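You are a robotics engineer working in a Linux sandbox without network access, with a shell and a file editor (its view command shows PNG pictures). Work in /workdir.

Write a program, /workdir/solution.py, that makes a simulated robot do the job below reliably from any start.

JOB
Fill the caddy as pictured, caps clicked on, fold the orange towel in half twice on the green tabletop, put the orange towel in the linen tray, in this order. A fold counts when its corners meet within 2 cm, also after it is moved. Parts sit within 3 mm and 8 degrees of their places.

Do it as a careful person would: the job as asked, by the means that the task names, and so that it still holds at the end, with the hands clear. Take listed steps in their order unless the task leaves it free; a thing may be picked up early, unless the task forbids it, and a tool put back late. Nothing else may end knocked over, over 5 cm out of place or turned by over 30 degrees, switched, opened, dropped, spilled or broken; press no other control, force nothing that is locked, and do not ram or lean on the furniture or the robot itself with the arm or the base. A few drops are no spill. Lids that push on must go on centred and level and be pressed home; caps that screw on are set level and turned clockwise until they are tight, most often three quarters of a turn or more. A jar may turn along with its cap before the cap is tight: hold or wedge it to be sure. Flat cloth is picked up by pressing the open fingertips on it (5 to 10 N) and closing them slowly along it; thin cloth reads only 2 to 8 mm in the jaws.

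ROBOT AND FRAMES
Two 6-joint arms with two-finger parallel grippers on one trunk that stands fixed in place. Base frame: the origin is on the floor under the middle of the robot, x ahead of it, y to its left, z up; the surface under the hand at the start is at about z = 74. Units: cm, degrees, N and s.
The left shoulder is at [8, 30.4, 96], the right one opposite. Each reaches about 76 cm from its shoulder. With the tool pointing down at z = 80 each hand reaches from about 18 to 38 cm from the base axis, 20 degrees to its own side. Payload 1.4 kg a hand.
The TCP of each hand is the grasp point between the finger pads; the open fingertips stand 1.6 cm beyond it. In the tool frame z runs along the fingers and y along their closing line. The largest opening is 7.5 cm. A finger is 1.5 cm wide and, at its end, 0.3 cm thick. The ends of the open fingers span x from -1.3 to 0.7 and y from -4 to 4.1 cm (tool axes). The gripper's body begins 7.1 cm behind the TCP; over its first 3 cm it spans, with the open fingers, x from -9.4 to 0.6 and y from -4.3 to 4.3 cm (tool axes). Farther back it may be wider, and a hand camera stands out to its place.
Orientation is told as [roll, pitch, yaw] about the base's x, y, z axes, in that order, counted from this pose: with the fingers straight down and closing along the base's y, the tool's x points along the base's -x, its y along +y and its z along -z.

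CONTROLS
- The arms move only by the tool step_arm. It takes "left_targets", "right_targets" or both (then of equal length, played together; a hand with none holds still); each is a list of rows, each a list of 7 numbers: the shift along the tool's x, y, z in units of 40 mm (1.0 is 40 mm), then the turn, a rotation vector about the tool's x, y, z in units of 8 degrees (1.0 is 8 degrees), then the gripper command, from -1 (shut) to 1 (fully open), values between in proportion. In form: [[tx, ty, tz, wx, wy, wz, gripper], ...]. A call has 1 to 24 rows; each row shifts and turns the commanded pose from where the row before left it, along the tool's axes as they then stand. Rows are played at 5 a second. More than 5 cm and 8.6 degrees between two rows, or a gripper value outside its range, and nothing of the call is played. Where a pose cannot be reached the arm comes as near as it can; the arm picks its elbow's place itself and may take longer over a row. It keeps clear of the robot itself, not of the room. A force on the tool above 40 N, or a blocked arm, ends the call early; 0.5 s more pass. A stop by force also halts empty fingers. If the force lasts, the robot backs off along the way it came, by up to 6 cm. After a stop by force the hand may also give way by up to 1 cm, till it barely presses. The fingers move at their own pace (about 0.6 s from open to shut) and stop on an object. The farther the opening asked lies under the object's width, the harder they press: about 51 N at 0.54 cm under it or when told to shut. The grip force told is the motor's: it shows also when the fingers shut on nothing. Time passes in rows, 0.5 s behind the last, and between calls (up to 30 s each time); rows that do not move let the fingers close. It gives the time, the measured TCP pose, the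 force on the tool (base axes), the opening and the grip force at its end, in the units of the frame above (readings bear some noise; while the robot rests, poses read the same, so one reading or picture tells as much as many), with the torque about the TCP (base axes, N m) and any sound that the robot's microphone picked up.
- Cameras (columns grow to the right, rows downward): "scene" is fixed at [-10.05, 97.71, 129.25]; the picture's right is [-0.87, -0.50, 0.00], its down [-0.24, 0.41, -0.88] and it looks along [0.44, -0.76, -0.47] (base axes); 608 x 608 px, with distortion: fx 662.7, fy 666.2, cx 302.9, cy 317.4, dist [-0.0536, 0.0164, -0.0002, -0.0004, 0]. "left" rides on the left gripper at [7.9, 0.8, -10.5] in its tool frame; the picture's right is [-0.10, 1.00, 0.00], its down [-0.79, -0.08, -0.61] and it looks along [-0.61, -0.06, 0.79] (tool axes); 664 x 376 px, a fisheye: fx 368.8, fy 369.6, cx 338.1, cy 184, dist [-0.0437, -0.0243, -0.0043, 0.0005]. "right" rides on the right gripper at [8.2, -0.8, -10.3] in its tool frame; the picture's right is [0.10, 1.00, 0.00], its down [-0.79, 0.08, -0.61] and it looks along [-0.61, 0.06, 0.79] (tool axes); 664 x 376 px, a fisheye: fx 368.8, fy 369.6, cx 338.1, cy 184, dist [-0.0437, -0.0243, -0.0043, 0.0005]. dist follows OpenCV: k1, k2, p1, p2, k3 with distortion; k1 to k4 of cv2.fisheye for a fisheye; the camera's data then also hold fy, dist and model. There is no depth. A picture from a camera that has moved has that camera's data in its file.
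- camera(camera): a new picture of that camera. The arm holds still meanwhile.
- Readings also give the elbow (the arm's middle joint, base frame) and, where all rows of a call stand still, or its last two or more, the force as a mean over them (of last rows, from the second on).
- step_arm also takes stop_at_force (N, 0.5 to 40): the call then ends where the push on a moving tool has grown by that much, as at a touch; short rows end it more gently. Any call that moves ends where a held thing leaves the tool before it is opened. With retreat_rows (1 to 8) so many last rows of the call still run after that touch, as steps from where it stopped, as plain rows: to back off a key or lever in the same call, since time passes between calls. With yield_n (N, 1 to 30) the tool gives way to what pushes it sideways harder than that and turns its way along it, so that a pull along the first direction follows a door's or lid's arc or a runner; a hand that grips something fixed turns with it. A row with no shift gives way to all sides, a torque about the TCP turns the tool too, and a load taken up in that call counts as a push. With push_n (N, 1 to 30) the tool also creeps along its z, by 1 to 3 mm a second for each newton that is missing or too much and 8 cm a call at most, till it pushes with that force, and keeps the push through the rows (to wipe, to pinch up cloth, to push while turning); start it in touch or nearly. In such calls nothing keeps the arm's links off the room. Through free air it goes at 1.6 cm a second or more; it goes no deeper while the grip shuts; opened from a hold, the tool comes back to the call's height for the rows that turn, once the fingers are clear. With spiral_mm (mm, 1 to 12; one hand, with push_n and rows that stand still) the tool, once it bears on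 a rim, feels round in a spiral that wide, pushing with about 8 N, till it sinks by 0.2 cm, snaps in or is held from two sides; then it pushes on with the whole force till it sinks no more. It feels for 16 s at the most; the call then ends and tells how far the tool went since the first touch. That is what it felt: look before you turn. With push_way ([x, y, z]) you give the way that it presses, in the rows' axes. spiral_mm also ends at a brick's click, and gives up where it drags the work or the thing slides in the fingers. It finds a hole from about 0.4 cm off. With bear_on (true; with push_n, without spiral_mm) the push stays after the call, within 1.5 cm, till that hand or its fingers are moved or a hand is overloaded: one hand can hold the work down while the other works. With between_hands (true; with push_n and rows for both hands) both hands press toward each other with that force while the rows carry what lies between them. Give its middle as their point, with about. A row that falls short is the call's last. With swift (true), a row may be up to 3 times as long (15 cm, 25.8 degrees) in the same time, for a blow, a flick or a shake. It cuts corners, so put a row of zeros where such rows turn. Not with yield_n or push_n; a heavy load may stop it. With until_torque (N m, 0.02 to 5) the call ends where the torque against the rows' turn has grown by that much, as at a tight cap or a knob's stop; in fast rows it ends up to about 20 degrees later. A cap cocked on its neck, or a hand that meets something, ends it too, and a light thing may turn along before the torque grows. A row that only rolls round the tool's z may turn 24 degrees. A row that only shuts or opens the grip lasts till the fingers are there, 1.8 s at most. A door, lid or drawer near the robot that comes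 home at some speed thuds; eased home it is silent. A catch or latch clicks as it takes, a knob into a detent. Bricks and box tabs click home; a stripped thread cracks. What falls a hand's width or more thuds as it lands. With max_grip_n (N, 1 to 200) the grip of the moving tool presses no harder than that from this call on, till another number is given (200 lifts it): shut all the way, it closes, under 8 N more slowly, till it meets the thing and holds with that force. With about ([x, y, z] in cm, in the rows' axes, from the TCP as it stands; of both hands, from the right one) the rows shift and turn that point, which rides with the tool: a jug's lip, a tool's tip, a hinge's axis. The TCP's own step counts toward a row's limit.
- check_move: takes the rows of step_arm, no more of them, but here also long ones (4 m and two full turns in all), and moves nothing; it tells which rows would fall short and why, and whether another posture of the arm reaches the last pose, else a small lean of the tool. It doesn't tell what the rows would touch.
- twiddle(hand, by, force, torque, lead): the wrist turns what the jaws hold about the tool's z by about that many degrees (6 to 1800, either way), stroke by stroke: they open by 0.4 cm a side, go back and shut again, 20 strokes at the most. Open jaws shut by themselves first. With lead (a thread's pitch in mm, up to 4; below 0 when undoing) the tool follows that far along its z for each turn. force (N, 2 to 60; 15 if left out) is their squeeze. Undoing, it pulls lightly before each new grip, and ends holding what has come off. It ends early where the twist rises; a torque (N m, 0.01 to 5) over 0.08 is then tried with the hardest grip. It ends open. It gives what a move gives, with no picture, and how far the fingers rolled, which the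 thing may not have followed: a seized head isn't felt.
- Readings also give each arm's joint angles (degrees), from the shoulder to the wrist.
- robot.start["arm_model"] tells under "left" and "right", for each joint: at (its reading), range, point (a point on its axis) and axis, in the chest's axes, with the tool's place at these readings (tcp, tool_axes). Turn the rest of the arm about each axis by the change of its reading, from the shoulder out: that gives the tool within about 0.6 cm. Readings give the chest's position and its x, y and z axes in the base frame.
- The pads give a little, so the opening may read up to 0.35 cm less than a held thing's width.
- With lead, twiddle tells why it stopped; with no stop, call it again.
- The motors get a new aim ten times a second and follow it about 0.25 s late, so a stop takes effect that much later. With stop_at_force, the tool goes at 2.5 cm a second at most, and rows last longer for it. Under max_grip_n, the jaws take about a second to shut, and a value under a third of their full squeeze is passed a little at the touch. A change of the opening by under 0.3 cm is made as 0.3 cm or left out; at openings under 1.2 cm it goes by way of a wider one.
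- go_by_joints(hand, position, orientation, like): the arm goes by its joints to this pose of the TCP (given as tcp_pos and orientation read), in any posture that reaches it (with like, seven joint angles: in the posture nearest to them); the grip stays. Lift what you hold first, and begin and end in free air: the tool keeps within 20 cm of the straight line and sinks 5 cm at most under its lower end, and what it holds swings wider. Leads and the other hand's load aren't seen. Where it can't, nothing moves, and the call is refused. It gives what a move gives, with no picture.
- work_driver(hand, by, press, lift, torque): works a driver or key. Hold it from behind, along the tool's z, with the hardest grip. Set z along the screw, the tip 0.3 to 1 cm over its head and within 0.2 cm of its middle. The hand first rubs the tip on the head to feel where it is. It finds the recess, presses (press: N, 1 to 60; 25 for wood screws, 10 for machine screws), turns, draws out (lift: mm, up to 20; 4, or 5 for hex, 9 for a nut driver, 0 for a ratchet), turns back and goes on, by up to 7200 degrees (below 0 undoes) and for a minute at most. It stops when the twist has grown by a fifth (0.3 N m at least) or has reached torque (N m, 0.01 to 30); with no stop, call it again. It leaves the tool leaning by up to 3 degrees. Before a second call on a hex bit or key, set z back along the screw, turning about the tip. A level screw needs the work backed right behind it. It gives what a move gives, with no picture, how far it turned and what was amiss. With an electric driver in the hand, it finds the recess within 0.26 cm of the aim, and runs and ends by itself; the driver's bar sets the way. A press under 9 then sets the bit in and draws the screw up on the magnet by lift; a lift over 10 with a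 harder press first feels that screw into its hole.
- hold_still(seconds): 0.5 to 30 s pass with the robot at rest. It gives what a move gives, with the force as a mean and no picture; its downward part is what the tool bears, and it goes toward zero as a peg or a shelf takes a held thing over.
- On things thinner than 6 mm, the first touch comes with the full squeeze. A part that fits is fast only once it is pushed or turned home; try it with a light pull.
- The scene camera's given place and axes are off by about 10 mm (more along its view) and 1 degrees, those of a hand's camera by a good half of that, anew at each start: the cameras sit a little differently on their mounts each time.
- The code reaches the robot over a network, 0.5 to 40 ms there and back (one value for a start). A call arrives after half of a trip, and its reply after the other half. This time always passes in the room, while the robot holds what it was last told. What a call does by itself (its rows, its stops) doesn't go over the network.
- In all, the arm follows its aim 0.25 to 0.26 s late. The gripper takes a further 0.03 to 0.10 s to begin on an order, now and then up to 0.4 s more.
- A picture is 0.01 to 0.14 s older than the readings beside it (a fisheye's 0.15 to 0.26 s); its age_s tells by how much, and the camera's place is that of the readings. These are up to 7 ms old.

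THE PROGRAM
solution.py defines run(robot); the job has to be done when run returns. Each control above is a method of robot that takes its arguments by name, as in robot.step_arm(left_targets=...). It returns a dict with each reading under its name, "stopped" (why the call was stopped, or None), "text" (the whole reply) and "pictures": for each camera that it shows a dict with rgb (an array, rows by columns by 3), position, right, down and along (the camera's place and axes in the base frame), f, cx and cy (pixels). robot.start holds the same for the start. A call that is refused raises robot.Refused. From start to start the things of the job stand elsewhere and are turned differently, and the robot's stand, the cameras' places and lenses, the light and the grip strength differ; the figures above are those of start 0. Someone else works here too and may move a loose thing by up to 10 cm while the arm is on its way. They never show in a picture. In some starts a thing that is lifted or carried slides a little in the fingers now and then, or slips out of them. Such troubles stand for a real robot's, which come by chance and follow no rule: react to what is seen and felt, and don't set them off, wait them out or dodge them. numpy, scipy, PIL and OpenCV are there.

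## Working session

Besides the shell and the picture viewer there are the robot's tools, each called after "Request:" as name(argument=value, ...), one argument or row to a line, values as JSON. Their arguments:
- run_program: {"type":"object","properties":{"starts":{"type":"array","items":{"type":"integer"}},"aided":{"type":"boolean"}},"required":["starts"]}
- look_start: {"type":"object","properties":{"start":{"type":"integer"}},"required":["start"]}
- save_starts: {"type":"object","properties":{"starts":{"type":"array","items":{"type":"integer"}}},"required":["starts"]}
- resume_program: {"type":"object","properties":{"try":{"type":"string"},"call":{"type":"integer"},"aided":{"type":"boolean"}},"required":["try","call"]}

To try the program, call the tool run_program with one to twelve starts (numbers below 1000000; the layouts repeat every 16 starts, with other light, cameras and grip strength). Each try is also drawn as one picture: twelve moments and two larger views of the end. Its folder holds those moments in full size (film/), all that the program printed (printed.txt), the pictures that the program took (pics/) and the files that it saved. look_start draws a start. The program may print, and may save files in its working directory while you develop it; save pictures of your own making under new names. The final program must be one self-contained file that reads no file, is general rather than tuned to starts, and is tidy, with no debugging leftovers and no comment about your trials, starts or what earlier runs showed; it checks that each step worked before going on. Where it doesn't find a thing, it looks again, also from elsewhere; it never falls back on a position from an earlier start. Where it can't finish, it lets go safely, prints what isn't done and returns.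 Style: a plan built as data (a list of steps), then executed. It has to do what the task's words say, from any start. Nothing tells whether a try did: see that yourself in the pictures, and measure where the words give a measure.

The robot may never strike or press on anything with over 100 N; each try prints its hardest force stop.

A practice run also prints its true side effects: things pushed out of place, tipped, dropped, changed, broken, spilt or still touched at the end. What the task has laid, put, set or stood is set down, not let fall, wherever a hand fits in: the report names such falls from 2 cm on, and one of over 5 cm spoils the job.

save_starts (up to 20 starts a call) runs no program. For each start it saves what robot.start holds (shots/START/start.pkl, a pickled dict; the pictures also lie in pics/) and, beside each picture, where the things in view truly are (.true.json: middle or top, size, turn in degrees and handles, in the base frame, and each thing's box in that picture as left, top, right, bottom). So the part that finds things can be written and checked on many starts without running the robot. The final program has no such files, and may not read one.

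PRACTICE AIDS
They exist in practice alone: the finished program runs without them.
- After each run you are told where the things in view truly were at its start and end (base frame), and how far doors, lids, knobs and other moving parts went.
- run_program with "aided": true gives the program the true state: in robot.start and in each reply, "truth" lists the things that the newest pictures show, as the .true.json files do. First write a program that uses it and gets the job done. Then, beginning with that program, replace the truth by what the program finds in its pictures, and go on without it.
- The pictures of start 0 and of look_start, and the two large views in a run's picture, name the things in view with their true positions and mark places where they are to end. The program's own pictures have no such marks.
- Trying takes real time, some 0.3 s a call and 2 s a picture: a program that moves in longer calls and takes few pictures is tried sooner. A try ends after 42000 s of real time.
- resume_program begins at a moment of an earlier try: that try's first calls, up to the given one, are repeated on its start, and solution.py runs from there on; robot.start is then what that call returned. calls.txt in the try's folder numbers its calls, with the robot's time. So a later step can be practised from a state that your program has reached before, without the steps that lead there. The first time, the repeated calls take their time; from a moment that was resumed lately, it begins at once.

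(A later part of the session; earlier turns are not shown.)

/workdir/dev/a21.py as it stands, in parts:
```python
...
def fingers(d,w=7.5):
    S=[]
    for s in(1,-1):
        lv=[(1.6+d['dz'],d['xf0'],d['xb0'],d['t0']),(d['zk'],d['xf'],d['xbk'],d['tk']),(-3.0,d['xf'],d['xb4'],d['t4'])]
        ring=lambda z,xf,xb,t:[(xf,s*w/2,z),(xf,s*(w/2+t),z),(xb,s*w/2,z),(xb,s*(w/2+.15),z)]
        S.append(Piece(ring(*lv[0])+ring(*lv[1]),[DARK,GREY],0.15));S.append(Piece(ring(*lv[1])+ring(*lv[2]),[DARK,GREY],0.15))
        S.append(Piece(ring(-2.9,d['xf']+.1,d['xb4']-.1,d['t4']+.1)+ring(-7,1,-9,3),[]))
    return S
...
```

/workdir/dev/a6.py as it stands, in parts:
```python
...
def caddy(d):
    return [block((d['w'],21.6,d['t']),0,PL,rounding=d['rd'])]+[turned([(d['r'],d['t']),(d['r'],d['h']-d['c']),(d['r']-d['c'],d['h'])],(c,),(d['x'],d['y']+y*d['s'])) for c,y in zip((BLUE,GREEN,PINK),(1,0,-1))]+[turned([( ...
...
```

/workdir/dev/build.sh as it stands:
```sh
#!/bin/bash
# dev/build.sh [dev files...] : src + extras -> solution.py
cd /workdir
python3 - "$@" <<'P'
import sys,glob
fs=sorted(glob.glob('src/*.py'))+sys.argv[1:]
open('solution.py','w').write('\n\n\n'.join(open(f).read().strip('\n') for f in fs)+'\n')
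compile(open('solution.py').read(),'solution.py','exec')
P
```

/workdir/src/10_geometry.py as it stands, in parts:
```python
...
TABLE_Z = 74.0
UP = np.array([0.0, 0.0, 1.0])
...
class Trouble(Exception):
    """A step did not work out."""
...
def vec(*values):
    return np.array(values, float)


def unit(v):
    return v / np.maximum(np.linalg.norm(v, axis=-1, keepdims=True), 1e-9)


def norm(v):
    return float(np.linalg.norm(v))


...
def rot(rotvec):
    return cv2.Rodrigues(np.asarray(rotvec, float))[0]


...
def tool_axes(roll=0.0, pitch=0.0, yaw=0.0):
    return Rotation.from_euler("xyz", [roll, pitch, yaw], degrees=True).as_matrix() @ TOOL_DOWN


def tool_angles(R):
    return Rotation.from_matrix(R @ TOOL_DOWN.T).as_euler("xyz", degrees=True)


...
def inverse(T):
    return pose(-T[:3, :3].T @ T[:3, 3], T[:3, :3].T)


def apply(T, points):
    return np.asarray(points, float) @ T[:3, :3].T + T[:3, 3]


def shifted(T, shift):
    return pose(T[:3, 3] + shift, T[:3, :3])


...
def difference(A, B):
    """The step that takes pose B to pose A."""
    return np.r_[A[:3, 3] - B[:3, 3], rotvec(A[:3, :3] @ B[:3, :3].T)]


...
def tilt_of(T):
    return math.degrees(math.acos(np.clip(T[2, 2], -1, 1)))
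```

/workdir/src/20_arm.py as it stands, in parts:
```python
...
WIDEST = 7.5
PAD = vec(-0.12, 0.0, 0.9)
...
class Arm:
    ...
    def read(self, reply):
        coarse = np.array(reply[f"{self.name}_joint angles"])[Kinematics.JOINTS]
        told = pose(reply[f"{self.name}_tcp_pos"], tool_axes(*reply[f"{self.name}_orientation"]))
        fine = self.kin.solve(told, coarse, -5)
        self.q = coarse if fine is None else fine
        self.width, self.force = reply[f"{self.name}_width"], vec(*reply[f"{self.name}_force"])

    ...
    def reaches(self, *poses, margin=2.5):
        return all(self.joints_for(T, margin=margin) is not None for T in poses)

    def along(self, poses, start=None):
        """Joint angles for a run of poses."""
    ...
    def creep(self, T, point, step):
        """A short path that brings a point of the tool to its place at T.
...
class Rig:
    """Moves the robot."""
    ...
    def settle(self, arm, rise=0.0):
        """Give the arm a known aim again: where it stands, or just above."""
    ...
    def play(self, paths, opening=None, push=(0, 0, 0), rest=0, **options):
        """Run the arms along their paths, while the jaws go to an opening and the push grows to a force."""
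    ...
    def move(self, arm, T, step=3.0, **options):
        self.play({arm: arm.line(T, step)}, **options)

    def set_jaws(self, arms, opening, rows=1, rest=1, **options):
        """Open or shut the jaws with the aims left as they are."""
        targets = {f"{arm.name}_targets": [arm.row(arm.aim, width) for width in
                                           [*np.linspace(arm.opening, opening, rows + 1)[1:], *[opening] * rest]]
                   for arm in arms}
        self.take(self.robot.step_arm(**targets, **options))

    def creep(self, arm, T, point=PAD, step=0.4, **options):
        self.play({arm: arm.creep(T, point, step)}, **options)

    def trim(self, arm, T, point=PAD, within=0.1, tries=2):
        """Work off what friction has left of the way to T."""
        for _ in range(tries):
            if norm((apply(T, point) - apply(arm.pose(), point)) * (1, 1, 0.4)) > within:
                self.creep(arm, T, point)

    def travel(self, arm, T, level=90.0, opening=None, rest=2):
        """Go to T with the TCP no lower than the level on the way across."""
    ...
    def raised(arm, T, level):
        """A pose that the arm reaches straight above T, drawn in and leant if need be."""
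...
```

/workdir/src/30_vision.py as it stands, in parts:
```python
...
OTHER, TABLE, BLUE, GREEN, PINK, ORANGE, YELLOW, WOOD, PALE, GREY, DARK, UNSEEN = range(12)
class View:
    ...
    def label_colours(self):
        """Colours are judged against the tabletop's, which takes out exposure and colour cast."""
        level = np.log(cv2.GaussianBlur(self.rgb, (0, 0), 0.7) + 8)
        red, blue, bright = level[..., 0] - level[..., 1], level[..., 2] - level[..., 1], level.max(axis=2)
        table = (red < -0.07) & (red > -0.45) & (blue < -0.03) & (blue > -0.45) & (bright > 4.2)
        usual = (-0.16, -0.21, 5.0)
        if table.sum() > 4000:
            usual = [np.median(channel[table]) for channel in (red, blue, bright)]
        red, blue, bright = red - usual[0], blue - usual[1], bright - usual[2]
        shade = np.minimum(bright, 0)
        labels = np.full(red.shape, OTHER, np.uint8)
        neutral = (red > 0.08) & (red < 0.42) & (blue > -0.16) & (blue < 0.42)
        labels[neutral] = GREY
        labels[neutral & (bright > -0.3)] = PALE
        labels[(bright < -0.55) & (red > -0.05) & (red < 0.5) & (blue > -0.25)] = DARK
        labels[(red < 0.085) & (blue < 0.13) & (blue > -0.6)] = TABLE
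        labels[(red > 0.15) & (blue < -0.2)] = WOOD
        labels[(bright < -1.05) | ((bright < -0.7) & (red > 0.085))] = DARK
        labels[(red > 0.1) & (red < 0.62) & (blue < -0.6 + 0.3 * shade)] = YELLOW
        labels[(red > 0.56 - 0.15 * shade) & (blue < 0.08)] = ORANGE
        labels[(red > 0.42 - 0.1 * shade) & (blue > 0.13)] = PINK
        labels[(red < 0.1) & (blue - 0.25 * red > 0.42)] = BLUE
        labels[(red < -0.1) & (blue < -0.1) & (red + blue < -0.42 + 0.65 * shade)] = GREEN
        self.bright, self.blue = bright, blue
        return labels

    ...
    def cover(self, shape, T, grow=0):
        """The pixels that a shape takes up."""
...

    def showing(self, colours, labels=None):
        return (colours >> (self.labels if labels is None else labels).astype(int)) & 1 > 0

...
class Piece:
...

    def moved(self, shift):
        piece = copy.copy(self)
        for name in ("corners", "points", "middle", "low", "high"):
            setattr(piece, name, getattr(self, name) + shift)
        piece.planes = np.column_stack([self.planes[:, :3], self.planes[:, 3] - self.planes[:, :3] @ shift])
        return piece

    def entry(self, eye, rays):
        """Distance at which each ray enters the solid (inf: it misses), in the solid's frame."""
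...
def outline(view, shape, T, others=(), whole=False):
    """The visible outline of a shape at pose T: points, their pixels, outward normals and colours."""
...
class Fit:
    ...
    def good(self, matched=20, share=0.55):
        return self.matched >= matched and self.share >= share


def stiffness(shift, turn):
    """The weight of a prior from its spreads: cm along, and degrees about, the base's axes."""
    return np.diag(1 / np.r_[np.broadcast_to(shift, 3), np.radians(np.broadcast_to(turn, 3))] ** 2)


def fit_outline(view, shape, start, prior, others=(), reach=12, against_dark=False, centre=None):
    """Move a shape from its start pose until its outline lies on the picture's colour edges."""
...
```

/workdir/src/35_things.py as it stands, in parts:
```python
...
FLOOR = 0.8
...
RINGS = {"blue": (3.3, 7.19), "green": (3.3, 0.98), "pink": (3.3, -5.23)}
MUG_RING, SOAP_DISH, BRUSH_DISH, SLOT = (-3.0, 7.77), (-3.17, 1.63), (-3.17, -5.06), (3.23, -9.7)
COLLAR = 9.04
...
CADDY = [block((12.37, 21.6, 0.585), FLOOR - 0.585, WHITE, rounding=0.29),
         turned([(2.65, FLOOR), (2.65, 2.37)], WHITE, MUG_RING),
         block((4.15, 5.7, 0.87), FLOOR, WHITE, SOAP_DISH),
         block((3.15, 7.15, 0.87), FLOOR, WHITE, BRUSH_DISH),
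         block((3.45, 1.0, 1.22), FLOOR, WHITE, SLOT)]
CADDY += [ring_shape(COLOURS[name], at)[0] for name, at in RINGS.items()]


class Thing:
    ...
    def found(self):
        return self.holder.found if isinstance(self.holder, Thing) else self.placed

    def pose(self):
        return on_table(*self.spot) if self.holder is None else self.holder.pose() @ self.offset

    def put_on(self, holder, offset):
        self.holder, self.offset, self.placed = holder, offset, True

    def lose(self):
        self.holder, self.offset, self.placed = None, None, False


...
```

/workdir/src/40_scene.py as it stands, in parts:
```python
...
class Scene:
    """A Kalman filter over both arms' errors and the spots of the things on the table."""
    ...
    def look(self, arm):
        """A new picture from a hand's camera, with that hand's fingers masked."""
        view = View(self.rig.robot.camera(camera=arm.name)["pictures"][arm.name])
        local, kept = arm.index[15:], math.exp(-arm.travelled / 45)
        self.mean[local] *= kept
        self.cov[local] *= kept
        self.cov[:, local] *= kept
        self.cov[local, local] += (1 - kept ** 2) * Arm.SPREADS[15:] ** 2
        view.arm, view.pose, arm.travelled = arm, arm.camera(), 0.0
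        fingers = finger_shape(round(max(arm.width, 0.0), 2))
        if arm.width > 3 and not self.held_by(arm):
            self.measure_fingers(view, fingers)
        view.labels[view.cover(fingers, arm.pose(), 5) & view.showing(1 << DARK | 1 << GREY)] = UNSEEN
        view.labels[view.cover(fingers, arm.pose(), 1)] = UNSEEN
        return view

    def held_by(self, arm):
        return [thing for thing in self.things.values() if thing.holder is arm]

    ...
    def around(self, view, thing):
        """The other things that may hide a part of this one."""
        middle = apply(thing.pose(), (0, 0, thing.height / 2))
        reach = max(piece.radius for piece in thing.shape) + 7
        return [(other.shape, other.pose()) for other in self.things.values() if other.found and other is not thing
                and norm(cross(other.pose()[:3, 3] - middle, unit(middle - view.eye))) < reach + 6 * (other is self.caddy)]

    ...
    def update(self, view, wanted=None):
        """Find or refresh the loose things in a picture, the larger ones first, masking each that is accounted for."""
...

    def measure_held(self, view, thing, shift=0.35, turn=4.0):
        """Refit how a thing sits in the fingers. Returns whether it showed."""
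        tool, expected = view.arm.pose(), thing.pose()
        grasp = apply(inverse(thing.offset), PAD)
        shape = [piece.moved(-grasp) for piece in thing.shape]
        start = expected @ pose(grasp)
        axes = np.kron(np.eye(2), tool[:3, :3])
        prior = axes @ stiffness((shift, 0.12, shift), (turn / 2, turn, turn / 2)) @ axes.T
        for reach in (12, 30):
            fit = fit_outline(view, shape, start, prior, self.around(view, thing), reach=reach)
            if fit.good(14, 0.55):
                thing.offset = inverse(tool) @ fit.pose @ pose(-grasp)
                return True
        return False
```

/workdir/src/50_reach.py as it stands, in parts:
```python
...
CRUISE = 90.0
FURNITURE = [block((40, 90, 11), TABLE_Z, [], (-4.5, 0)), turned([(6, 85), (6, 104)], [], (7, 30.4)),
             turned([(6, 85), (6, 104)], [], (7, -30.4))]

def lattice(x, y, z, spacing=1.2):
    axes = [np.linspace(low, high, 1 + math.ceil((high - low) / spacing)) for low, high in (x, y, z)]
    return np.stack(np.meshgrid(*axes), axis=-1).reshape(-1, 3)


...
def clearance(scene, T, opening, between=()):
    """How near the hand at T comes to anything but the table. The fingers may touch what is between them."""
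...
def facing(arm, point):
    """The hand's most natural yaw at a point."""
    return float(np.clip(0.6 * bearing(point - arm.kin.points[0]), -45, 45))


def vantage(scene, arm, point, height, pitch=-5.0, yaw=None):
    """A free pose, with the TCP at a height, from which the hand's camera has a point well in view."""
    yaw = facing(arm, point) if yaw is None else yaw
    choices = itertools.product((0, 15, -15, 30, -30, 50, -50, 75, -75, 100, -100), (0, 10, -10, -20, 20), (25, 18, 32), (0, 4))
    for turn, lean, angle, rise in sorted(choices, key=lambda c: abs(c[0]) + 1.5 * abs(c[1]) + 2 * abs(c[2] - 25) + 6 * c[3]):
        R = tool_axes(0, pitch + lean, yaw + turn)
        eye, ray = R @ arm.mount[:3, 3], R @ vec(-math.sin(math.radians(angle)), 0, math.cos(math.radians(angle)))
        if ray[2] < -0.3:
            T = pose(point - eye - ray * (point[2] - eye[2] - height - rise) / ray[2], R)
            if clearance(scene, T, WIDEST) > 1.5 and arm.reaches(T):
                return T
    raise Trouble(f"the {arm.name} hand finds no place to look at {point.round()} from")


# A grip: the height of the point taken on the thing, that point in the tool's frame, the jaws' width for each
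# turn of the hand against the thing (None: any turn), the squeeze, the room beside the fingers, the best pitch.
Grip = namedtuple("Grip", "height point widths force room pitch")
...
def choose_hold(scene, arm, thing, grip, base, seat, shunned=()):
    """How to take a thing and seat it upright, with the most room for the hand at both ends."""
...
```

```bash
cd /workdir && python3 - <<'E'
s=open('src/50_reach.py').read()
a=s.index('FURNITURE =');b=s.index('\n\n\ndef lattice')
furn=s[a:b];s=s[:a].rstrip('\n')+s[b:]
a=s.index('def vantage');b=s.index('# A grip:')
s=s[:a]+'''def in_line_of_sight(scene, eye, point):
    """Whether neither the robot nor a tall thing stands between an eye and a point."""
    rays = unit(point + np.array([(0, 0, 0), (0, 0, TABLE_Z - point[2])]) - eye)
    solids = [(piece, np.eye(4)) for piece in FURNITURE]
    solids += [(piece, thing.pose()) for thing in scene.things.values() if thing.found and thing.height > 5
               and not isinstance(thing.holder, Arm) and norm((thing.pose()[:3, 3] - point)[:2]) > 2 for piece in thing.shape[:3]]
    return all(piece.entry(apply(inverse(T), eye), rays @ T[:3, :3]).min() > norm(point - eye) for piece, T in solids)


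def vantage(scene, arm, point, height, pitch=-5.0, yaw=None):
    """A free pose, with the TCP at a height, from which the hand's camera has a point well in view."""
    yaw = facing(arm, point) if yaw is None else yaw
    choices = itertools.product((0, 15, -15, 30, -30, 50, -50, 75, -75, 100, -100), (0, 10, -10, -20, 20), (25, 18, 32), (0, 4))
    hidden = []
    for turn, lean, angle, rise in sorted(choices, key=lambda c: abs(c[0]) + 1.5 * abs(c[1]) + 2 * abs(c[2] - 25) + 6 * c[3]):
        R = tool_axes(0, pitch + lean, yaw + turn)
        eye, ray = R @ arm.mount[:3, 3], R @ vec(-math.sin(math.radians(angle)), 0, math.cos(math.radians(angle)))
        if ray[2] < -0.3:
            T = pose(point - eye - ray * (point[2] - eye[2] - height - rise) / ray[2], R)
            clear = in_line_of_sight(scene, T[:3, 3] + eye, point)
            if (clear or not hidden) and clearance(scene, T, WIDEST) > 1.5 and arm.reaches(T):
                if clear:
                    return T
                hidden.append(T)
    if not hidden:
        raise Trouble(f"the {arm.name} hand finds no place to look at {point.round()} from")
    return hidden[0]


'''+s[b:]
open('src/50_reach.py','w').write(s)

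s=open('src/35_things.py').read()
s=s.replace('''for name, at in RINGS.items()]
''','''for name, at in RINGS.items()]
'''+furn+'\n')
open('src/35_things.py','w').write(s)

s=open('src/30_vision.py').read()
s=s.replace("        self.bright, self.blue = bright, blue\n","        self.creamy = bright - 3 * blue\n")
s=s.replace('''    def moved(self, shift):
        piece = copy.copy(self)
''','''    def painted(self, colour):
        piece = copy.copy(self)
        piece.colours = 1 << colour
        return piece

    def moved(self, shift):
        piece = copy.copy(self)
''')
s=s.replace('''    def showing(self''','''    def facing(self, solids):
        """The pixels whose rays meet large solids that stand in the base frame."""
        grid = np.stack(np.meshgrid(np.arange(2, self.width, 4), np.arange(2, self.height, 4)), axis=-1)
        met = np.any([np.isfinite(solid.entry(self.eye, self.rays(grid).reshape(-1, 3))) for solid in solids], axis=0)
        return cv2.resize(met.reshape(grid.shape[:2]).astype(np.uint8), (self.width, self.height)) > 0

    def showing(self''')
open('src/30_vision.py','w').write(s)

s=open('src/40_scene.py').read()
s=s.replace('''        view.labels[view.cover(fingers, arm.pose(), 5) & view.showing(1 << DARK | 1 << GREY)] = UNSEEN
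''','''        robot = view.cover(fingers, arm.pose(), 5) | view.facing(FURNITURE[:1])
        view.labels[robot & view.showing(1 << DARK | 1 << GREY)] = UNSEEN
''')
a=s.index('    def measure_held')
s=s[:a]+'''    def refit(self, view, thing, about, prior):
        """The pose of a thing that may be off the table, fitted about one of its points, or None."""
        others, expected = self.around(view, thing), thing.pose()
        if thing.name == "soap":
            view = copy.copy(view)
            white = view.cover(CADDY, self.caddy.pose(), 3) & view.showing(self.things["soap"].colours)
            beside = white & ~view.cover(thing.shape, expected, 10)
            if beside.sum() > 300:
                plain = white & (cv2.blur(view.creamy, (3, 3)) < np.median(view.creamy[beside]) + 0.2)
                view.labels = np.where(plain, OTHER, view.labels)
            others = [([piece.painted(OTHER) for piece in shape] if shape is CADDY else shape, T) for shape, T in others]
        shape = [piece.moved(-about) for piece in thing.shape]
        for reach in (12, 30):
            fit = fit_outline(view, shape, expected @ pose(about), prior, others, reach=reach)
            if fit.good(12, 0.55):
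                return fit.pose @ pose(-about)
        return None

    def measure_held(self, view, thing):
        """Refit how a thing sits in the fingers. Returns whether it showed."""
        tool = view.arm.pose()
        axes = np.kron(np.eye(2), tool[:3, :3])
        prior = axes @ stiffness((0.3, 0.1, 0.3), (2, 4, 2)) @ axes.T
        seen = self.refit(view, thing, apply(inverse(thing.offset), PAD), prior)
        if seen is not None:
            thing.offset = inverse(tool) @ seen
        return seen is not None

    def measure_seated(self, view, thing):
        """Refit how a thing sits on another. Returns whether it showed."""
        seen = self.refit(view, thing, vec(0, 0, thing.height / 2), stiffness(0.25, 5))
        if seen is not None:
            thing.offset = inverse(thing.holder.pose()) @ seen
        return seen is not None
'''
open('src/40_scene.py','w').write(s)
E
cat > src/60_parts.py <<'E'
# ---------------------------------------------------------------- filling the caddy

SURVEY = [(36, 28, 96, 0, 0), (22, 46, 98, 0, 0), (23, 14, 98, 0, 0), (30, 40, 98, 0, 80), (30, 22, 98, 0, -70),
          (28, 22, 98, 0, 95), (40, 50, 97, 0, 0), (42, 8, 97, 0, 0), (24, 54, 98, 5, 35), (30, 46, 98, 0, -95),
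          (26, 4, 98, 5, -30), (24, 30, 100, 10, 0)]
PARK = {"left": (30, 44, 99, -10, 0), "right": (28, -33, 100, -10, 0)}
PECKS = [(0, 0), (0, 0.12), (0, -0.12), (0.25, 0), (-0.25, 0), (0, 0.25), (0, -0.25)]

# A seat: what goes in, onto what and where, how it is taken, how far below the rim it ends, the point of its
# bottom that goes in first with the lean (degrees about x and y) that makes it lowest, and whether it clicks.
Seat = namedtuple("Seat", "thing base at grip depth toe lean clicks", defaults=((0, 0, 0), (0, 0, 0), False))


def station(x, y, z, pitch, yaw):
    return pose((x, y, z), tool_axes(0, pitch, yaw))


class Filler:
    """Takes the loose parts with the left hand and seats them."""

    def __init__(self, rig, scene):
        self.rig, self.scene, self.arm = rig, scene, rig.left
        self.seat = self.thing = self.base = self.hold = self.home = None

    def look(self, wanted=None):
        view = self.scene.look(self.arm)
        for thing in self.scene.held_by(self.arm):
            if not self.is_holding():
                raise Trouble(f"the {thing.name} has left the fingers")
            self.scene.measure_held(view, thing)
        return self.scene.update(view, wanted)

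    def is_holding(self):
        return self.arm.width > max(0.07, self.hold.width - 0.6) and self.arm.width < self.hold.width + 0.35

    def survey(self, least=3):
        """Look over the table from one place after another until all things are found."""
        for count, place in enumerate(SURVEY, 1):
            self.rig.travel(self.arm, station(*place), 95.0, WIDEST)
            self.look()
            if count >= least and all(thing.found for thing in self.scene.things.values()):
                return

    def fill(self, seat):
        """Seat a part, starting over when it was moved, has slipped or does not go in."""
        self.seat, self.thing, self.base = seat, self.scene.things[seat.thing], self.scene.things[seat.base]
        tried = []
        for _ in range(6):
            if not (self.thing.found and self.base.found):
                self.survey(1)
            if not (self.thing.found and self.base.found):
                raise Trouble(f"the {self.thing.name} is not to be found")
            try:
                self.take(tried)
                self.bring()
                self.insert()
                if seat.clicks:
                    self.press()
                self.release(self.base, pose(seat.at))
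                self.check()
                return
            except Trouble as trouble:
                print(f"{self.thing.name}: {trouble}")
                self.recover()
        raise Trouble(f"the {self.thing.name} would not go into its place")

    def take(self, tried):
        """Close in on the thing, looking at each stage, grip it and lift it."""
        rig, scene, arm, thing, grip = self.rig, self.scene, self.arm, self.thing, self.seat.grip
        hold = self.hold = choose_hold(scene, arm, thing, grip, self.base, self.base.pose() @ pose(self.seat.at), tried)
        planned = thing.pose()
        tried.append((planned @ hold.pick)[:3, :3])
        _, pitch, yaw = tool_angles(tried[-1])
        rig.travel(arm, vantage(scene, arm, apply(planned, (0, 0, thing.height / 2)), CRUISE, pitch, yaw), CRUISE, WIDEST)
        for stage, rise in enumerate((thing.height - grip.height + 2.2, 0.0, 0.0)):
            if not self.spots(thing) and (stage < 2 or not thing.found):
                raise Trouble("it does not show where it was")
            drift = difference(thing.pose(), planned)
            if norm(drift[:3]) > 1.2 or norm(drift[3:]) > 0.2:
                tried.clear()
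                raise Trouble("it has been moved")
            target = shifted(thing.pose() @ hold.pick, rise * UP)
            if stage == 0:
                rig.travel(arm, target, CRUISE, hold.opening)
            elif stage == 1:
                rig.move(arm, target, 1.0, rest=2)
            else:
                rig.trim(arm, target, within=0.12)
        rig.set_jaws([arm], 0.0, rest=5, max_grip_n=grip.force)
        note("took", arm.width, vec(*hold.gaps), tool_angles(arm.pose()[:3, :3]), tool_angles((self.base.pose() @ hold.place)[:3, :3]), apply(inverse(arm.pose()), thing.pose()[:3, 3]) - inverse(hold.pick)[:3, 3])
        if not self.is_holding():
            raise Trouble("the fingers missed it")
        self.home = thing.holder, thing.offset, thing.pose()
        offset = inverse(arm.pose()) @ thing.pose()
        offset[1, 3] -= apply(offset, (0, 0, grip.height))[1]
        thing.put_on(arm, offset)
        rig.move(arm, shifted(arm.pose(), 3 * UP), 1.0, rest=2)
        self.look()

    def spots(self, thing):
        """Look, and tell whether the thing showed."""
        if thing.holder is None or thing.holder.name == "coin holder":
            return (thing.holder or thing) in self.look(thing.holder or thing)
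        view = self.scene.look(self.arm)
        unmasked = copy.copy(view)
        unmasked.labels = view.labels.copy()
        self.scene.update(view)
        unmasked.pose = view.pose
        return self.scene.measure_seated(unmasked, thing)

    def lift(self, level=CRUISE):
        now = self.arm.pose()
        if now[2, 3] < level - 0.5:
            self.rig.move(self.arm, self.rig.raised(self.arm, now, level), 2.5)

    def carrying_level(self):
        return max(CRUISE, CRUISE - 2.5 + self.arm.pose()[2, 3] - self.thing.pose()[2, 3])

    def hand_for(self, shift, leaning=0.0):
        """The hand's pose with the thing in its seat, but for a shift of its toe and a share of its lean."""
        toe, upright = vec(*self.seat.toe), (self.hold.place @ inverse(self.hold.pick))[:3, :3]
        leant = pose(toe + self.seat.at + shift, rot(np.radians(self.seat.lean) * leaning)) @ pose(-toe, upright)
        return self.base.pose() @ leant @ inverse(self.thing.offset)

    def foot(self):
        """Where the thing is, from its seat."""
        return apply(inverse(self.base.pose()), self.thing.pose()[:3, 3]) - self.seat.at

    def lower(self, shift, leaning=0.0, step=0.4, rest=0):
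        self.rig.creep(self.arm, self.hand_for(shift, leaning), self.thing.offset[:3, 3], step, rest=rest)

    def bring(self):
        self.rig.travel(self.arm, self.hand_for((0, 0, self.seat.depth + 3.0)), self.carrying_level())
        self.look()

    def insert(self):
        """Dip the thing's toe into the seat, draw it against the wall and stand it up.

        Where it meets the rim, lift it, look again and try a little aside.
        """
        arm, rim, way = self.arm, self.seat.depth * UP, np.sign(self.seat.toe)
        probe = max(-0.3, self.seat.depth - 1.5) * UP
        for peck in PECKS:
            aside = vec(*peck, 0)
            self.lower(aside - 0.4 * way + rim + UP, 1, 0.7, rest=2)
            self.look()
            self.lower(aside - 0.4 * way + rim + 0.35 * UP, 1)
            a = self.foot()
            if way.any():
                stages = [(-0.4, 0.1, 1), (-0.35, 0.45, 1), (-0.1, 0.5, 1), (0.15, 0.5, 1), (0.35, 0.5, 1),
                          (0.35, 0.55, 0.75), (0.3, 0.65, 0.5), (0.25, 0.75, 0.25), (0.15, 0.9, 0)]
                poses = [self.hand_for(aside + slide * way + rim - dip * UP, lean) for slide, dip, lean in stages]
                self.rig.play({arm: arm.along(poses + [self.hand_for(aside + 0.1 * way + probe)])}, rest=2)
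            else:
                self.lower(aside + probe, step=0.3, rest=2)
            c = self.foot()
            self.look()
            note("peck", peck, a, c, "seen", self.foot(), round(tilt_of(self.thing.pose()), 1), arm.force)
            if self.foot()[2] < self.seat.depth - 0.6:
                if probe[2] > 0:
                    self.lower(self.foot() * (1, 1, 0) - 0.1 * UP)
                    note("down", self.foot())
                return
            self.lower(aside + rim + 1.8 * UP, step=0.8)
        raise Trouble("it does not go in")

    def press(self):
        """Press straight down, harder and harder, until it clicks."""
        rig, arm = self.rig, self.arm
        rig.heard, rest = "", arm.here
        rig.set_jaws([arm], 0.0, max_grip_n=45)
        for push in (8, 16, 24, 31, 37):
            rig.play({arm: [rest] * 2}, push=-push * UP, rest=2)
            note("press", push, self.foot(), arm.force, rig.heard)
            if "click" in rig.heard or arm.force[2] > 29:
                break
        rig.play({arm: [rest] * 3})

    def release(self, holder, offset):
        self.rig.set_jaws([self.arm], min(WIDEST, self.arm.width + 0.7), rest=3)
        self.thing.put_on(holder, offset)
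        self.lift(self.arm.pose()[2, 3] + 5)
        self.lift()

    def check(self):
        """See that the thing sits in its place."""
        middle = apply(self.thing.pose(), (0, 0, self.thing.height / 2))
        for pitch, yaw in ((-15, 0), (-10, -45), (-10, 45)):
            self.rig.travel(self.arm, vantage(self.scene, self.arm, middle, CRUISE, pitch, yaw), CRUISE, WIDEST)
            if self.spots(self.thing):
                note("check", self.foot(), round(tilt_of(self.thing.pose()), 1))
                self.thing.put_on(self.base, pose(self.seat.at))
                return
        note("check failed")

    def recover(self):
        """Leave the hand empty and high. What it still holds is set down where it came from."""
        rig, arm, thing = self.rig, self.arm, self.thing
        if thing.holder is arm and self.is_holding():
            holder, offset, place = self.home
            target = place @ inverse(thing.offset)
            rig.travel(arm, shifted(target, 1.5 * UP), self.carrying_level())
            rig.creep(arm, shifted(target, -0.15 * UP))
            self.release(holder, offset)
            return
        if thing.holder is arm:
            thing.lose()
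        rig.set_jaws([arm], max(arm.width, self.hold.opening) if self.hold else WIDEST)
        self.lift()


BOTTLE_GRIP = Grip(6.6, PAD, {None: 3.8}, 20, 1.2, -10)
CAP_GRIP = Grip(1.3, PAD, {None: 2.7}, 25, 1.0, -10)
SEATS = [*(Seat(f"{name} bottle", "caddy", (*at, FLOOR), BOTTLE_GRIP, 2.57, (-1.89, 0, 0), (0, -9, 0)) for name, at in RINGS.items()),
         *(Seat(f"{name} cap", f"{name} bottle", (0, 0, COLLAR), CAP_GRIP, 1.16, clicks=True) for name in RINGS),
         Seat("soap", "caddy", (*SOAP_DISH, FLOOR), Grip(1.95, PAD, {0: 5.0, 90: 3.4}, 15, 1.0, -20), 0.87, (-1.7, 2.5, 0), (-5, -8, 0)),
         Seat("brush", "caddy", (*BRUSH_DISH, FLOOR), Grip(1.8, PAD, {0: 6.4, 90: 2.4}, 15, 1.0, -20), 0.87, (-1.2, 3.2, 0), (-4, -10, 0)),
         Seat("mug", "caddy", (*MUG_RING, FLOOR), Grip(5.6, PAD, {None: 4.85}, 12, 1.2, -20), 1.57, (-2.15, 0, 0), (0, -7, 0)),
         Seat("coin", "caddy", (*SLOT, FLOOR + 1.3), Grip(0.0, PAD + (0, 0, 1.05), {0: 0.2}, 15, 1.0, -15), 1.22)]
E
cat > dev/dbg.py <<'E'
import time,pickle
np.set_printoptions(suppress=True,linewidth=250,precision=2)
NAMES={'caddy':'shower caddy','blue bottle':'shampoo bottle','green bottle':'shower gel bottle','pink bottle':'conditioner bottle','mug':'tooth mug','blue cap':'blue bottle cap','green cap':'green bottle cap','pink cap':'pink bottle cap','soap':'guest soap','brush':'small nail brush','coin holder':'token holder','coin':'shower coin'}
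TRUTH={};SNAPS=[];KEYS=set()
def note(*a): print('  [%d]'%(len(SNAPS)-1),*a)
def snapshot(sc):
    return dict(mean=sc.mean.copy(),cov=sc.cov.copy(),arms={a.name:{k:copy.deepcopy(v) for k,v in vars(a).items() if k not in('errors','index')} for a in sc.rig.arms},
        things={n:(t.holder.name if t.holder else None,t.offset,t.placed) for n,t in sc.things.items()})
_look=Scene.look
def _look2(self,arm):
    rb=self.rig.robot;snap=snapshot(self);snap['arm']=arm.name
    class P:
        def camera(s,camera):
            p=rb.camera(camera=camera);snap['truth']=p.get('truth',[]);snap['pic']={k:v for k,v in p['pictures'][camera].items() if k!='rgb'};return p
    self.rig.robot=P()
    try: v=_look(self,arm)
    finally: self.rig.robot=rb
    for t in snap['truth']: TRUTH[t['name']]=t
    v.number=len(SNAPS);SNAPS.append(snap);cv2.imwrite('r%03d.png'%v.number,v.rgb[...,::-1].astype(np.uint8));return v
Scene.look=_look2
_update=Scene.update
def _update2(self,view,wanted=None):
    seen=_update(self,view,wanted)
    im=np.ascontiguousarray(view.rgb[...,::-1].astype(np.uint8))
    for t in self.things.values():
        if t.found:
            for x in outline(view,t.shape,t.pose(),self.around(view,t))[1]: cv2.circle(im,tuple(np.rint(x*16).astype(int)),10,(0,0,255) if t in seen else (255,255,0),-1,cv2.LINE_AA,4)
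    cv2.imwrite('o%03d.jpg'%view.number,im[::-1,::-1])
    return seen
Scene.update=_update2
_take=Rig.take
def _take2(self,reply):
    new=[k for k in reply if not k.startswith(('left','right','chest')) and k not in('stopped','text','t','pictures','truth')]
    if new or reply.get('stopped'): note('REPLY t',reply.get('t'),{k:reply[k] for k in new},reply.get('stopped'))
    _take(self,reply)
Rig.take=_take2
def tru(n): return np.array(TRUTH[NAMES[n]]['centre']) if NAMES[n] in TRUTH else np.zeros(3)
def dump(): pickle.dump(SNAPS,open('snaps.pkl','wb'))
E
cat > dev/e11.py <<'E'
def run(robot):
    rig=Rig(robot);sc=Scene(rig);F=Filler(rig,sc);arm=rig.left
    try:
        for a in rig.arms: rig.settle(a)
        rig.travel(rig.right,station(*PARK['right']),95)
        F.survey()
        for seat in SEATS:
            note(seat.thing)
            try: F.fill(seat);note('TRUE rel',tru(seat.thing)-tru(seat.base),TRUTH.get(NAMES[seat.thing],{}).get('tilt'),'caddy',tru('caddy'))
            except Trouble as e: print('TROUBLE',e)
    finally: dump()
E
dev/build.sh dev/dbg.py dev/e11.py
```

```text
(no output)
```

Request:
run_program(
  starts=[25,32],
  aided=true,
)

```text
start 25: the program crashed; ended at 575 s after 375 calls; force stops 1, the hardest at 120 N; side effects: none; picture: runs/014_start25/film.png
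truly, at the start (base frame, cm): shampoo bottle middle [40.2, 43.4, 79.1], turned 6.0 degrees; shower gel bottle middle [48.3, 29.9, 79.1], turned -89.0 degrees; conditioner bottle middle [35.6, 6.2, 79.1], turned -2.0 degrees; tooth mug middle [32.8, 23.6, 77.5], turned -169.0 degrees; guest soap middle [33.2, 34.1, 75.1], turned 139.0 degrees; small nail brush middle [60.2, 13.9, 75.2], turned -20.0 degrees; shower coin middle [41.5, 9.9, 75.8], turned -120.0 degrees; blue bottle cap middle [33.8, 46.8, 75.0], turned -160.0 degrees; green bottle cap middle [60.0, 48.8, 75.0], turned 14.0 degrees; pink bottle cap middle [41.3, 49.5, 75.0], turned -52.0 degrees; orange towel middle [52.8, -15.2, 76.1], its own corners [[53.4, -9.5, 74.2], [59.2, -24.7, 74.3], [51.0, -27.8, 75.4], [49.1, -2.6, 74.3]], 25% lying open; green tabletop top [62.0, -6.0, 74.0], turned 90.0 degrees; kit basket top [53.7, -43.5, 74.4], turned -77.0 degrees; token holder middle [41.6, 9.8, 74.7], turned -120.0 degrees; shower caddy middle [60.0, 31.5, 75.7], turned -90.0 degrees
truly, at the end (base frame, cm): shampoo bottle middle [63.2, 38.8, 79.9], turned 9.0 degrees; shower gel bottle middle [48.4, 29.9, 79.1], turned -89.0 degrees; conditioner bottle middle [47.7, 50.0, 75.9], turned -34.0 degrees; tooth mug middle [32.8, 23.6, 77.5], turned -169.0 degrees; guest soap middle [30.9, 32.8, 75.1], turned 172.0 degrees; small nail brush middle [60.2, 13.9, 75.2], turned -20.0 degrees; shower coin middle [41.5, 9.9, 75.8], turned -120.0 degrees; blue bottle cap middle [63.2, 38.8, 84.9], turned -161.0 degrees; green bottle cap middle [48.4, 29.9, 84.1], turned 3.0 degrees; pink bottle cap middle [44.9, 45.9, 75.9], turned -34.0 degrees; orange towel middle [52.8, -15.2, 76.1], its own corners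 [[53.4, -9.5, 74.2], [59.2, -24.7, 74.3], [51.0, -27.8, 75.4], [49.1, -2.6, 74.3]], 25% lying open; green tabletop top [62.0, -6.0, 74.0], turned 90.0 degrees; kit basket top [53.7, -43.5, 74.4], turned -77.0 degrees; shower caddy middle [59.9, 31.6, 75.7], turned -90.0 degrees; linen tray middle [53.7, -43.5, 76.2], turned -77.0 degrees; leaflet middle [82.0, 27.0, 87.3], turned -92.0 degrees
h: it does not show where it was
  [114] REPLY t 565.2 {'stops so far': '2, the hardest at 120 N'} None
  [114] REPLY t 566.8 {'stops so far': '2, the hardest at 120 N'} None
brush: it does not show where it was
  [115] REPLY t 568.0 {'stops so far': '2, the hardest at 120 N'} None
  [115] REPLY t 569.6 {'stops so far': '2, the hardest at 120 N'} None
brush: it does not show where it was
  [116] REPLY t 570.8 {'stops so far': '2, the hardest at 120 N'} None
TROUBLE the brush would not go into its place
  [116] mug
  [116] REPLY t 572.7 {'stops so far': '2, the hardest at 120 N'} None
mug: it does not show where it was
  [117] REPLY t 573.9 {'stops so far': '2, the hardest at 120 N'} None
Traceback (most recent call last):
  File "solution.py", line 1454, in run
    try: F.fill(seat);note('TRUE rel',tru(seat.thing)-tru(seat.base),TRUTH.get(NAMES[seat.thing],{}).get('tilt'),'caddy',tru('caddy'))
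         ~~~~~~^^^^^^
  File "solution.py", line 1238, in fill
    self.take(tried)
    ~~~~~~~~~^^^^^^^
  File "solution.py", line 1258, in take
    rig.travel(arm, vantage(scene, arm, apply(planned, (0, 0, thing.height / 2)), CRUISE, pitch, yaw), CRUISE, WIDEST)
    ~~~~~~~~~~^^^^^^^^^^^^^^^^^^^^^^^^^^^^^^^^^^^^^^^^^^^^^^^^^^^^^^^^^^^^^^^^^^^^^^^^^^^^^^^^^^^^^^^^^^^^^^^^^^^^^^^^
  File "solution.py", line 412, in travel
    self.play({arm: path}, opening, rest=rest)
    ~~~~~~~~~^^^^^^^^^^^^^^^^^^^^^^^^^^^^^^^^^
  File "solution.py", line 374, in play
    reply = self.robot.step_arm(**{f"{arm.name}_targets": rows[arm][first:first + 24] for arm in paths}, **options)
Refused: row 1 steps farther than a row can; nothing moved

During handling of the above exception, another exception occurred:

Traceback (most recent call last):
  File "solution.py", line 1456, in run
    finally: dump()
             ~~~~^^
  File "solution.py", line 1443, in dump
    def dump(): pickle.dump(SNAPS,open('snaps.pkl','wb'))
                ~~~~~~~~~~~^^^^^^^^^^^^^^^^^^^^^^^^^^^^^^
_pickle.PicklingError: Can't pickle <class '<run_path>.Kinematics'>: import of module '<run_path>' failed

start 32: the program crashed; ended at 44 s after 23 calls; force stops 0; side effects: none; picture: runs/014_start32/film.png
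truly, at the start (base frame, cm): shampoo bottle middle [19.2, 56.8, 79.1], turned -134.0 degrees; shower gel bottle middle [36.9, 20.3, 79.1], turned 151.0 degrees; conditioner bottle middle [21.8, 31.2, 79.1], turned 36.0 degrees; tooth mug middle [19.0, 41.0, 77.5], turned -3.0 degrees; guest soap middle [34.1, 50.4, 75.1], turned -88.0 degrees; small nail brush middle [27.1, 49.6, 75.2], turned 32.0 degrees; shower coin middle [28.3, 24.3, 75.8], turned -100.0 degrees; blue bottle cap middle [29.1, 12.2, 75.0], turned 49.0 degrees; green bottle cap middle [44.3, 18.5, 75.0], turned 83.0 degrees; pink bottle cap middle [27.5, 37.0, 75.0], turned 96.0 degrees; orange towel middle [40.3, -12.3, 76.0], its own corners [[39.9, -6.4, 74.2], [48.2, -20.5, 74.3], [40.5, -25.2, 75.0], [33.3, 2.5, 74.3]], 26% lying open; green tabletop top [47.0, -1.0, 74.0], turned 90.0 degrees; kit basket top [37.0, -36.2, 74.4], turned -98.0 degrees; linen tray middle [37.0, -36.2, 76.2], turned -98.0 degrees; token holder middle [28.5, 24.2, 74.7], turned -100.0 degrees; shower caddy middle [45.0, 36.5, 75.7], turned -90.0 degrees
truly, at the end (base frame, cm): shampoo bottle middle [19.2, 56.8, 79.1], turned -134.0 degrees; shower gel bottle middle [36.9, 20.3, 79.1], turned 151.0 degrees; conditioner bottle middle [21.8, 31.2, 79.1], turned 36.0 degrees; tooth mug middle [19.0, 41.0, 77.5], turned -3.0 degrees; guest soap middle [34.1, 50.4, 75.1], turned -88.0 degrees; small nail brush middle [27.1, 49.6, 75.2], turned 32.0 degrees; shower coin middle [28.3, 24.3, 75.8], turned -100.0 degrees; blue bottle cap middle [29.1, 12.2, 75.0], turned 49.0 degrees; green bottle cap middle [44.3, 18.5, 75.0], turned 83.0 degrees; pink bottle cap middle [27.5, 37.0, 75.0], turned 96.0 degrees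; orange towel middle [40.3, -12.3, 76.0], its own corners [[39.9, -6.4, 74.2], [48.2, -20.5, 74.3], [40.5, -25.2, 75.0], [33.3, 2.5, 74.3]], 26% lying open; green tabletop top [47.0, -1.0, 74.0], turned 90.0 degrees; kit basket top [37.0, -36.2, 74.4], turned -98.0 degrees; linen tray middle [37.0, -36.2, 76.2], turned -98.0 degrees; shower caddy middle [45.0, 36.5, 75.7], turned -90.0 degrees; token holder middle [28.5, 24.2, 74.7], turned -100.0 degrees
Traceback (most recent call last):
  File "solution.py", line 1451, in run
    F.survey()
    ~~~~~~~~^^
  File "solution.py", line 1223, in survey
    self.rig.travel(self.arm, station(*place), 95.0, WIDEST)
    ~~~~~~~~~~~~~~~^^^^^^^^^^^^^^^^^^^^^^^^^^^^^^^^^^^^^^^^^
  File "solution.py", line 409, in travel
    path += arm.swing(over, path[-1] if path else None)
            ~~~~~~~~~^^^^^^^^^^^^^^^^^^^^^^^^^^^^^^^^^^
  File "solution.py", line 281, in swing
    raise Trouble(f"the {self.name} hand cannot reach {T[:3, 3].round(1)}")
<run_path>.Trouble: the left hand cannot reach [30. 46. 98.]

During handling of the above exception, another exception occurred:

Traceback (most recent call last):
  File "solution.py", line 1456, in run
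    finally: dump()
             ~~~~^^
  File "solution.py", line 1443, in dump
    def dump(): pickle.dump(SNAPS,open('snaps.pkl','wb'))
                ~~~~~~~~~~~^^^^^^^^^^^^^^^^^^^^^^^^^^^^^^
_pickle.PicklingError: Can't pickle <class '<run_path>.Kinematics'>: import of module '<run_path>' failed
```

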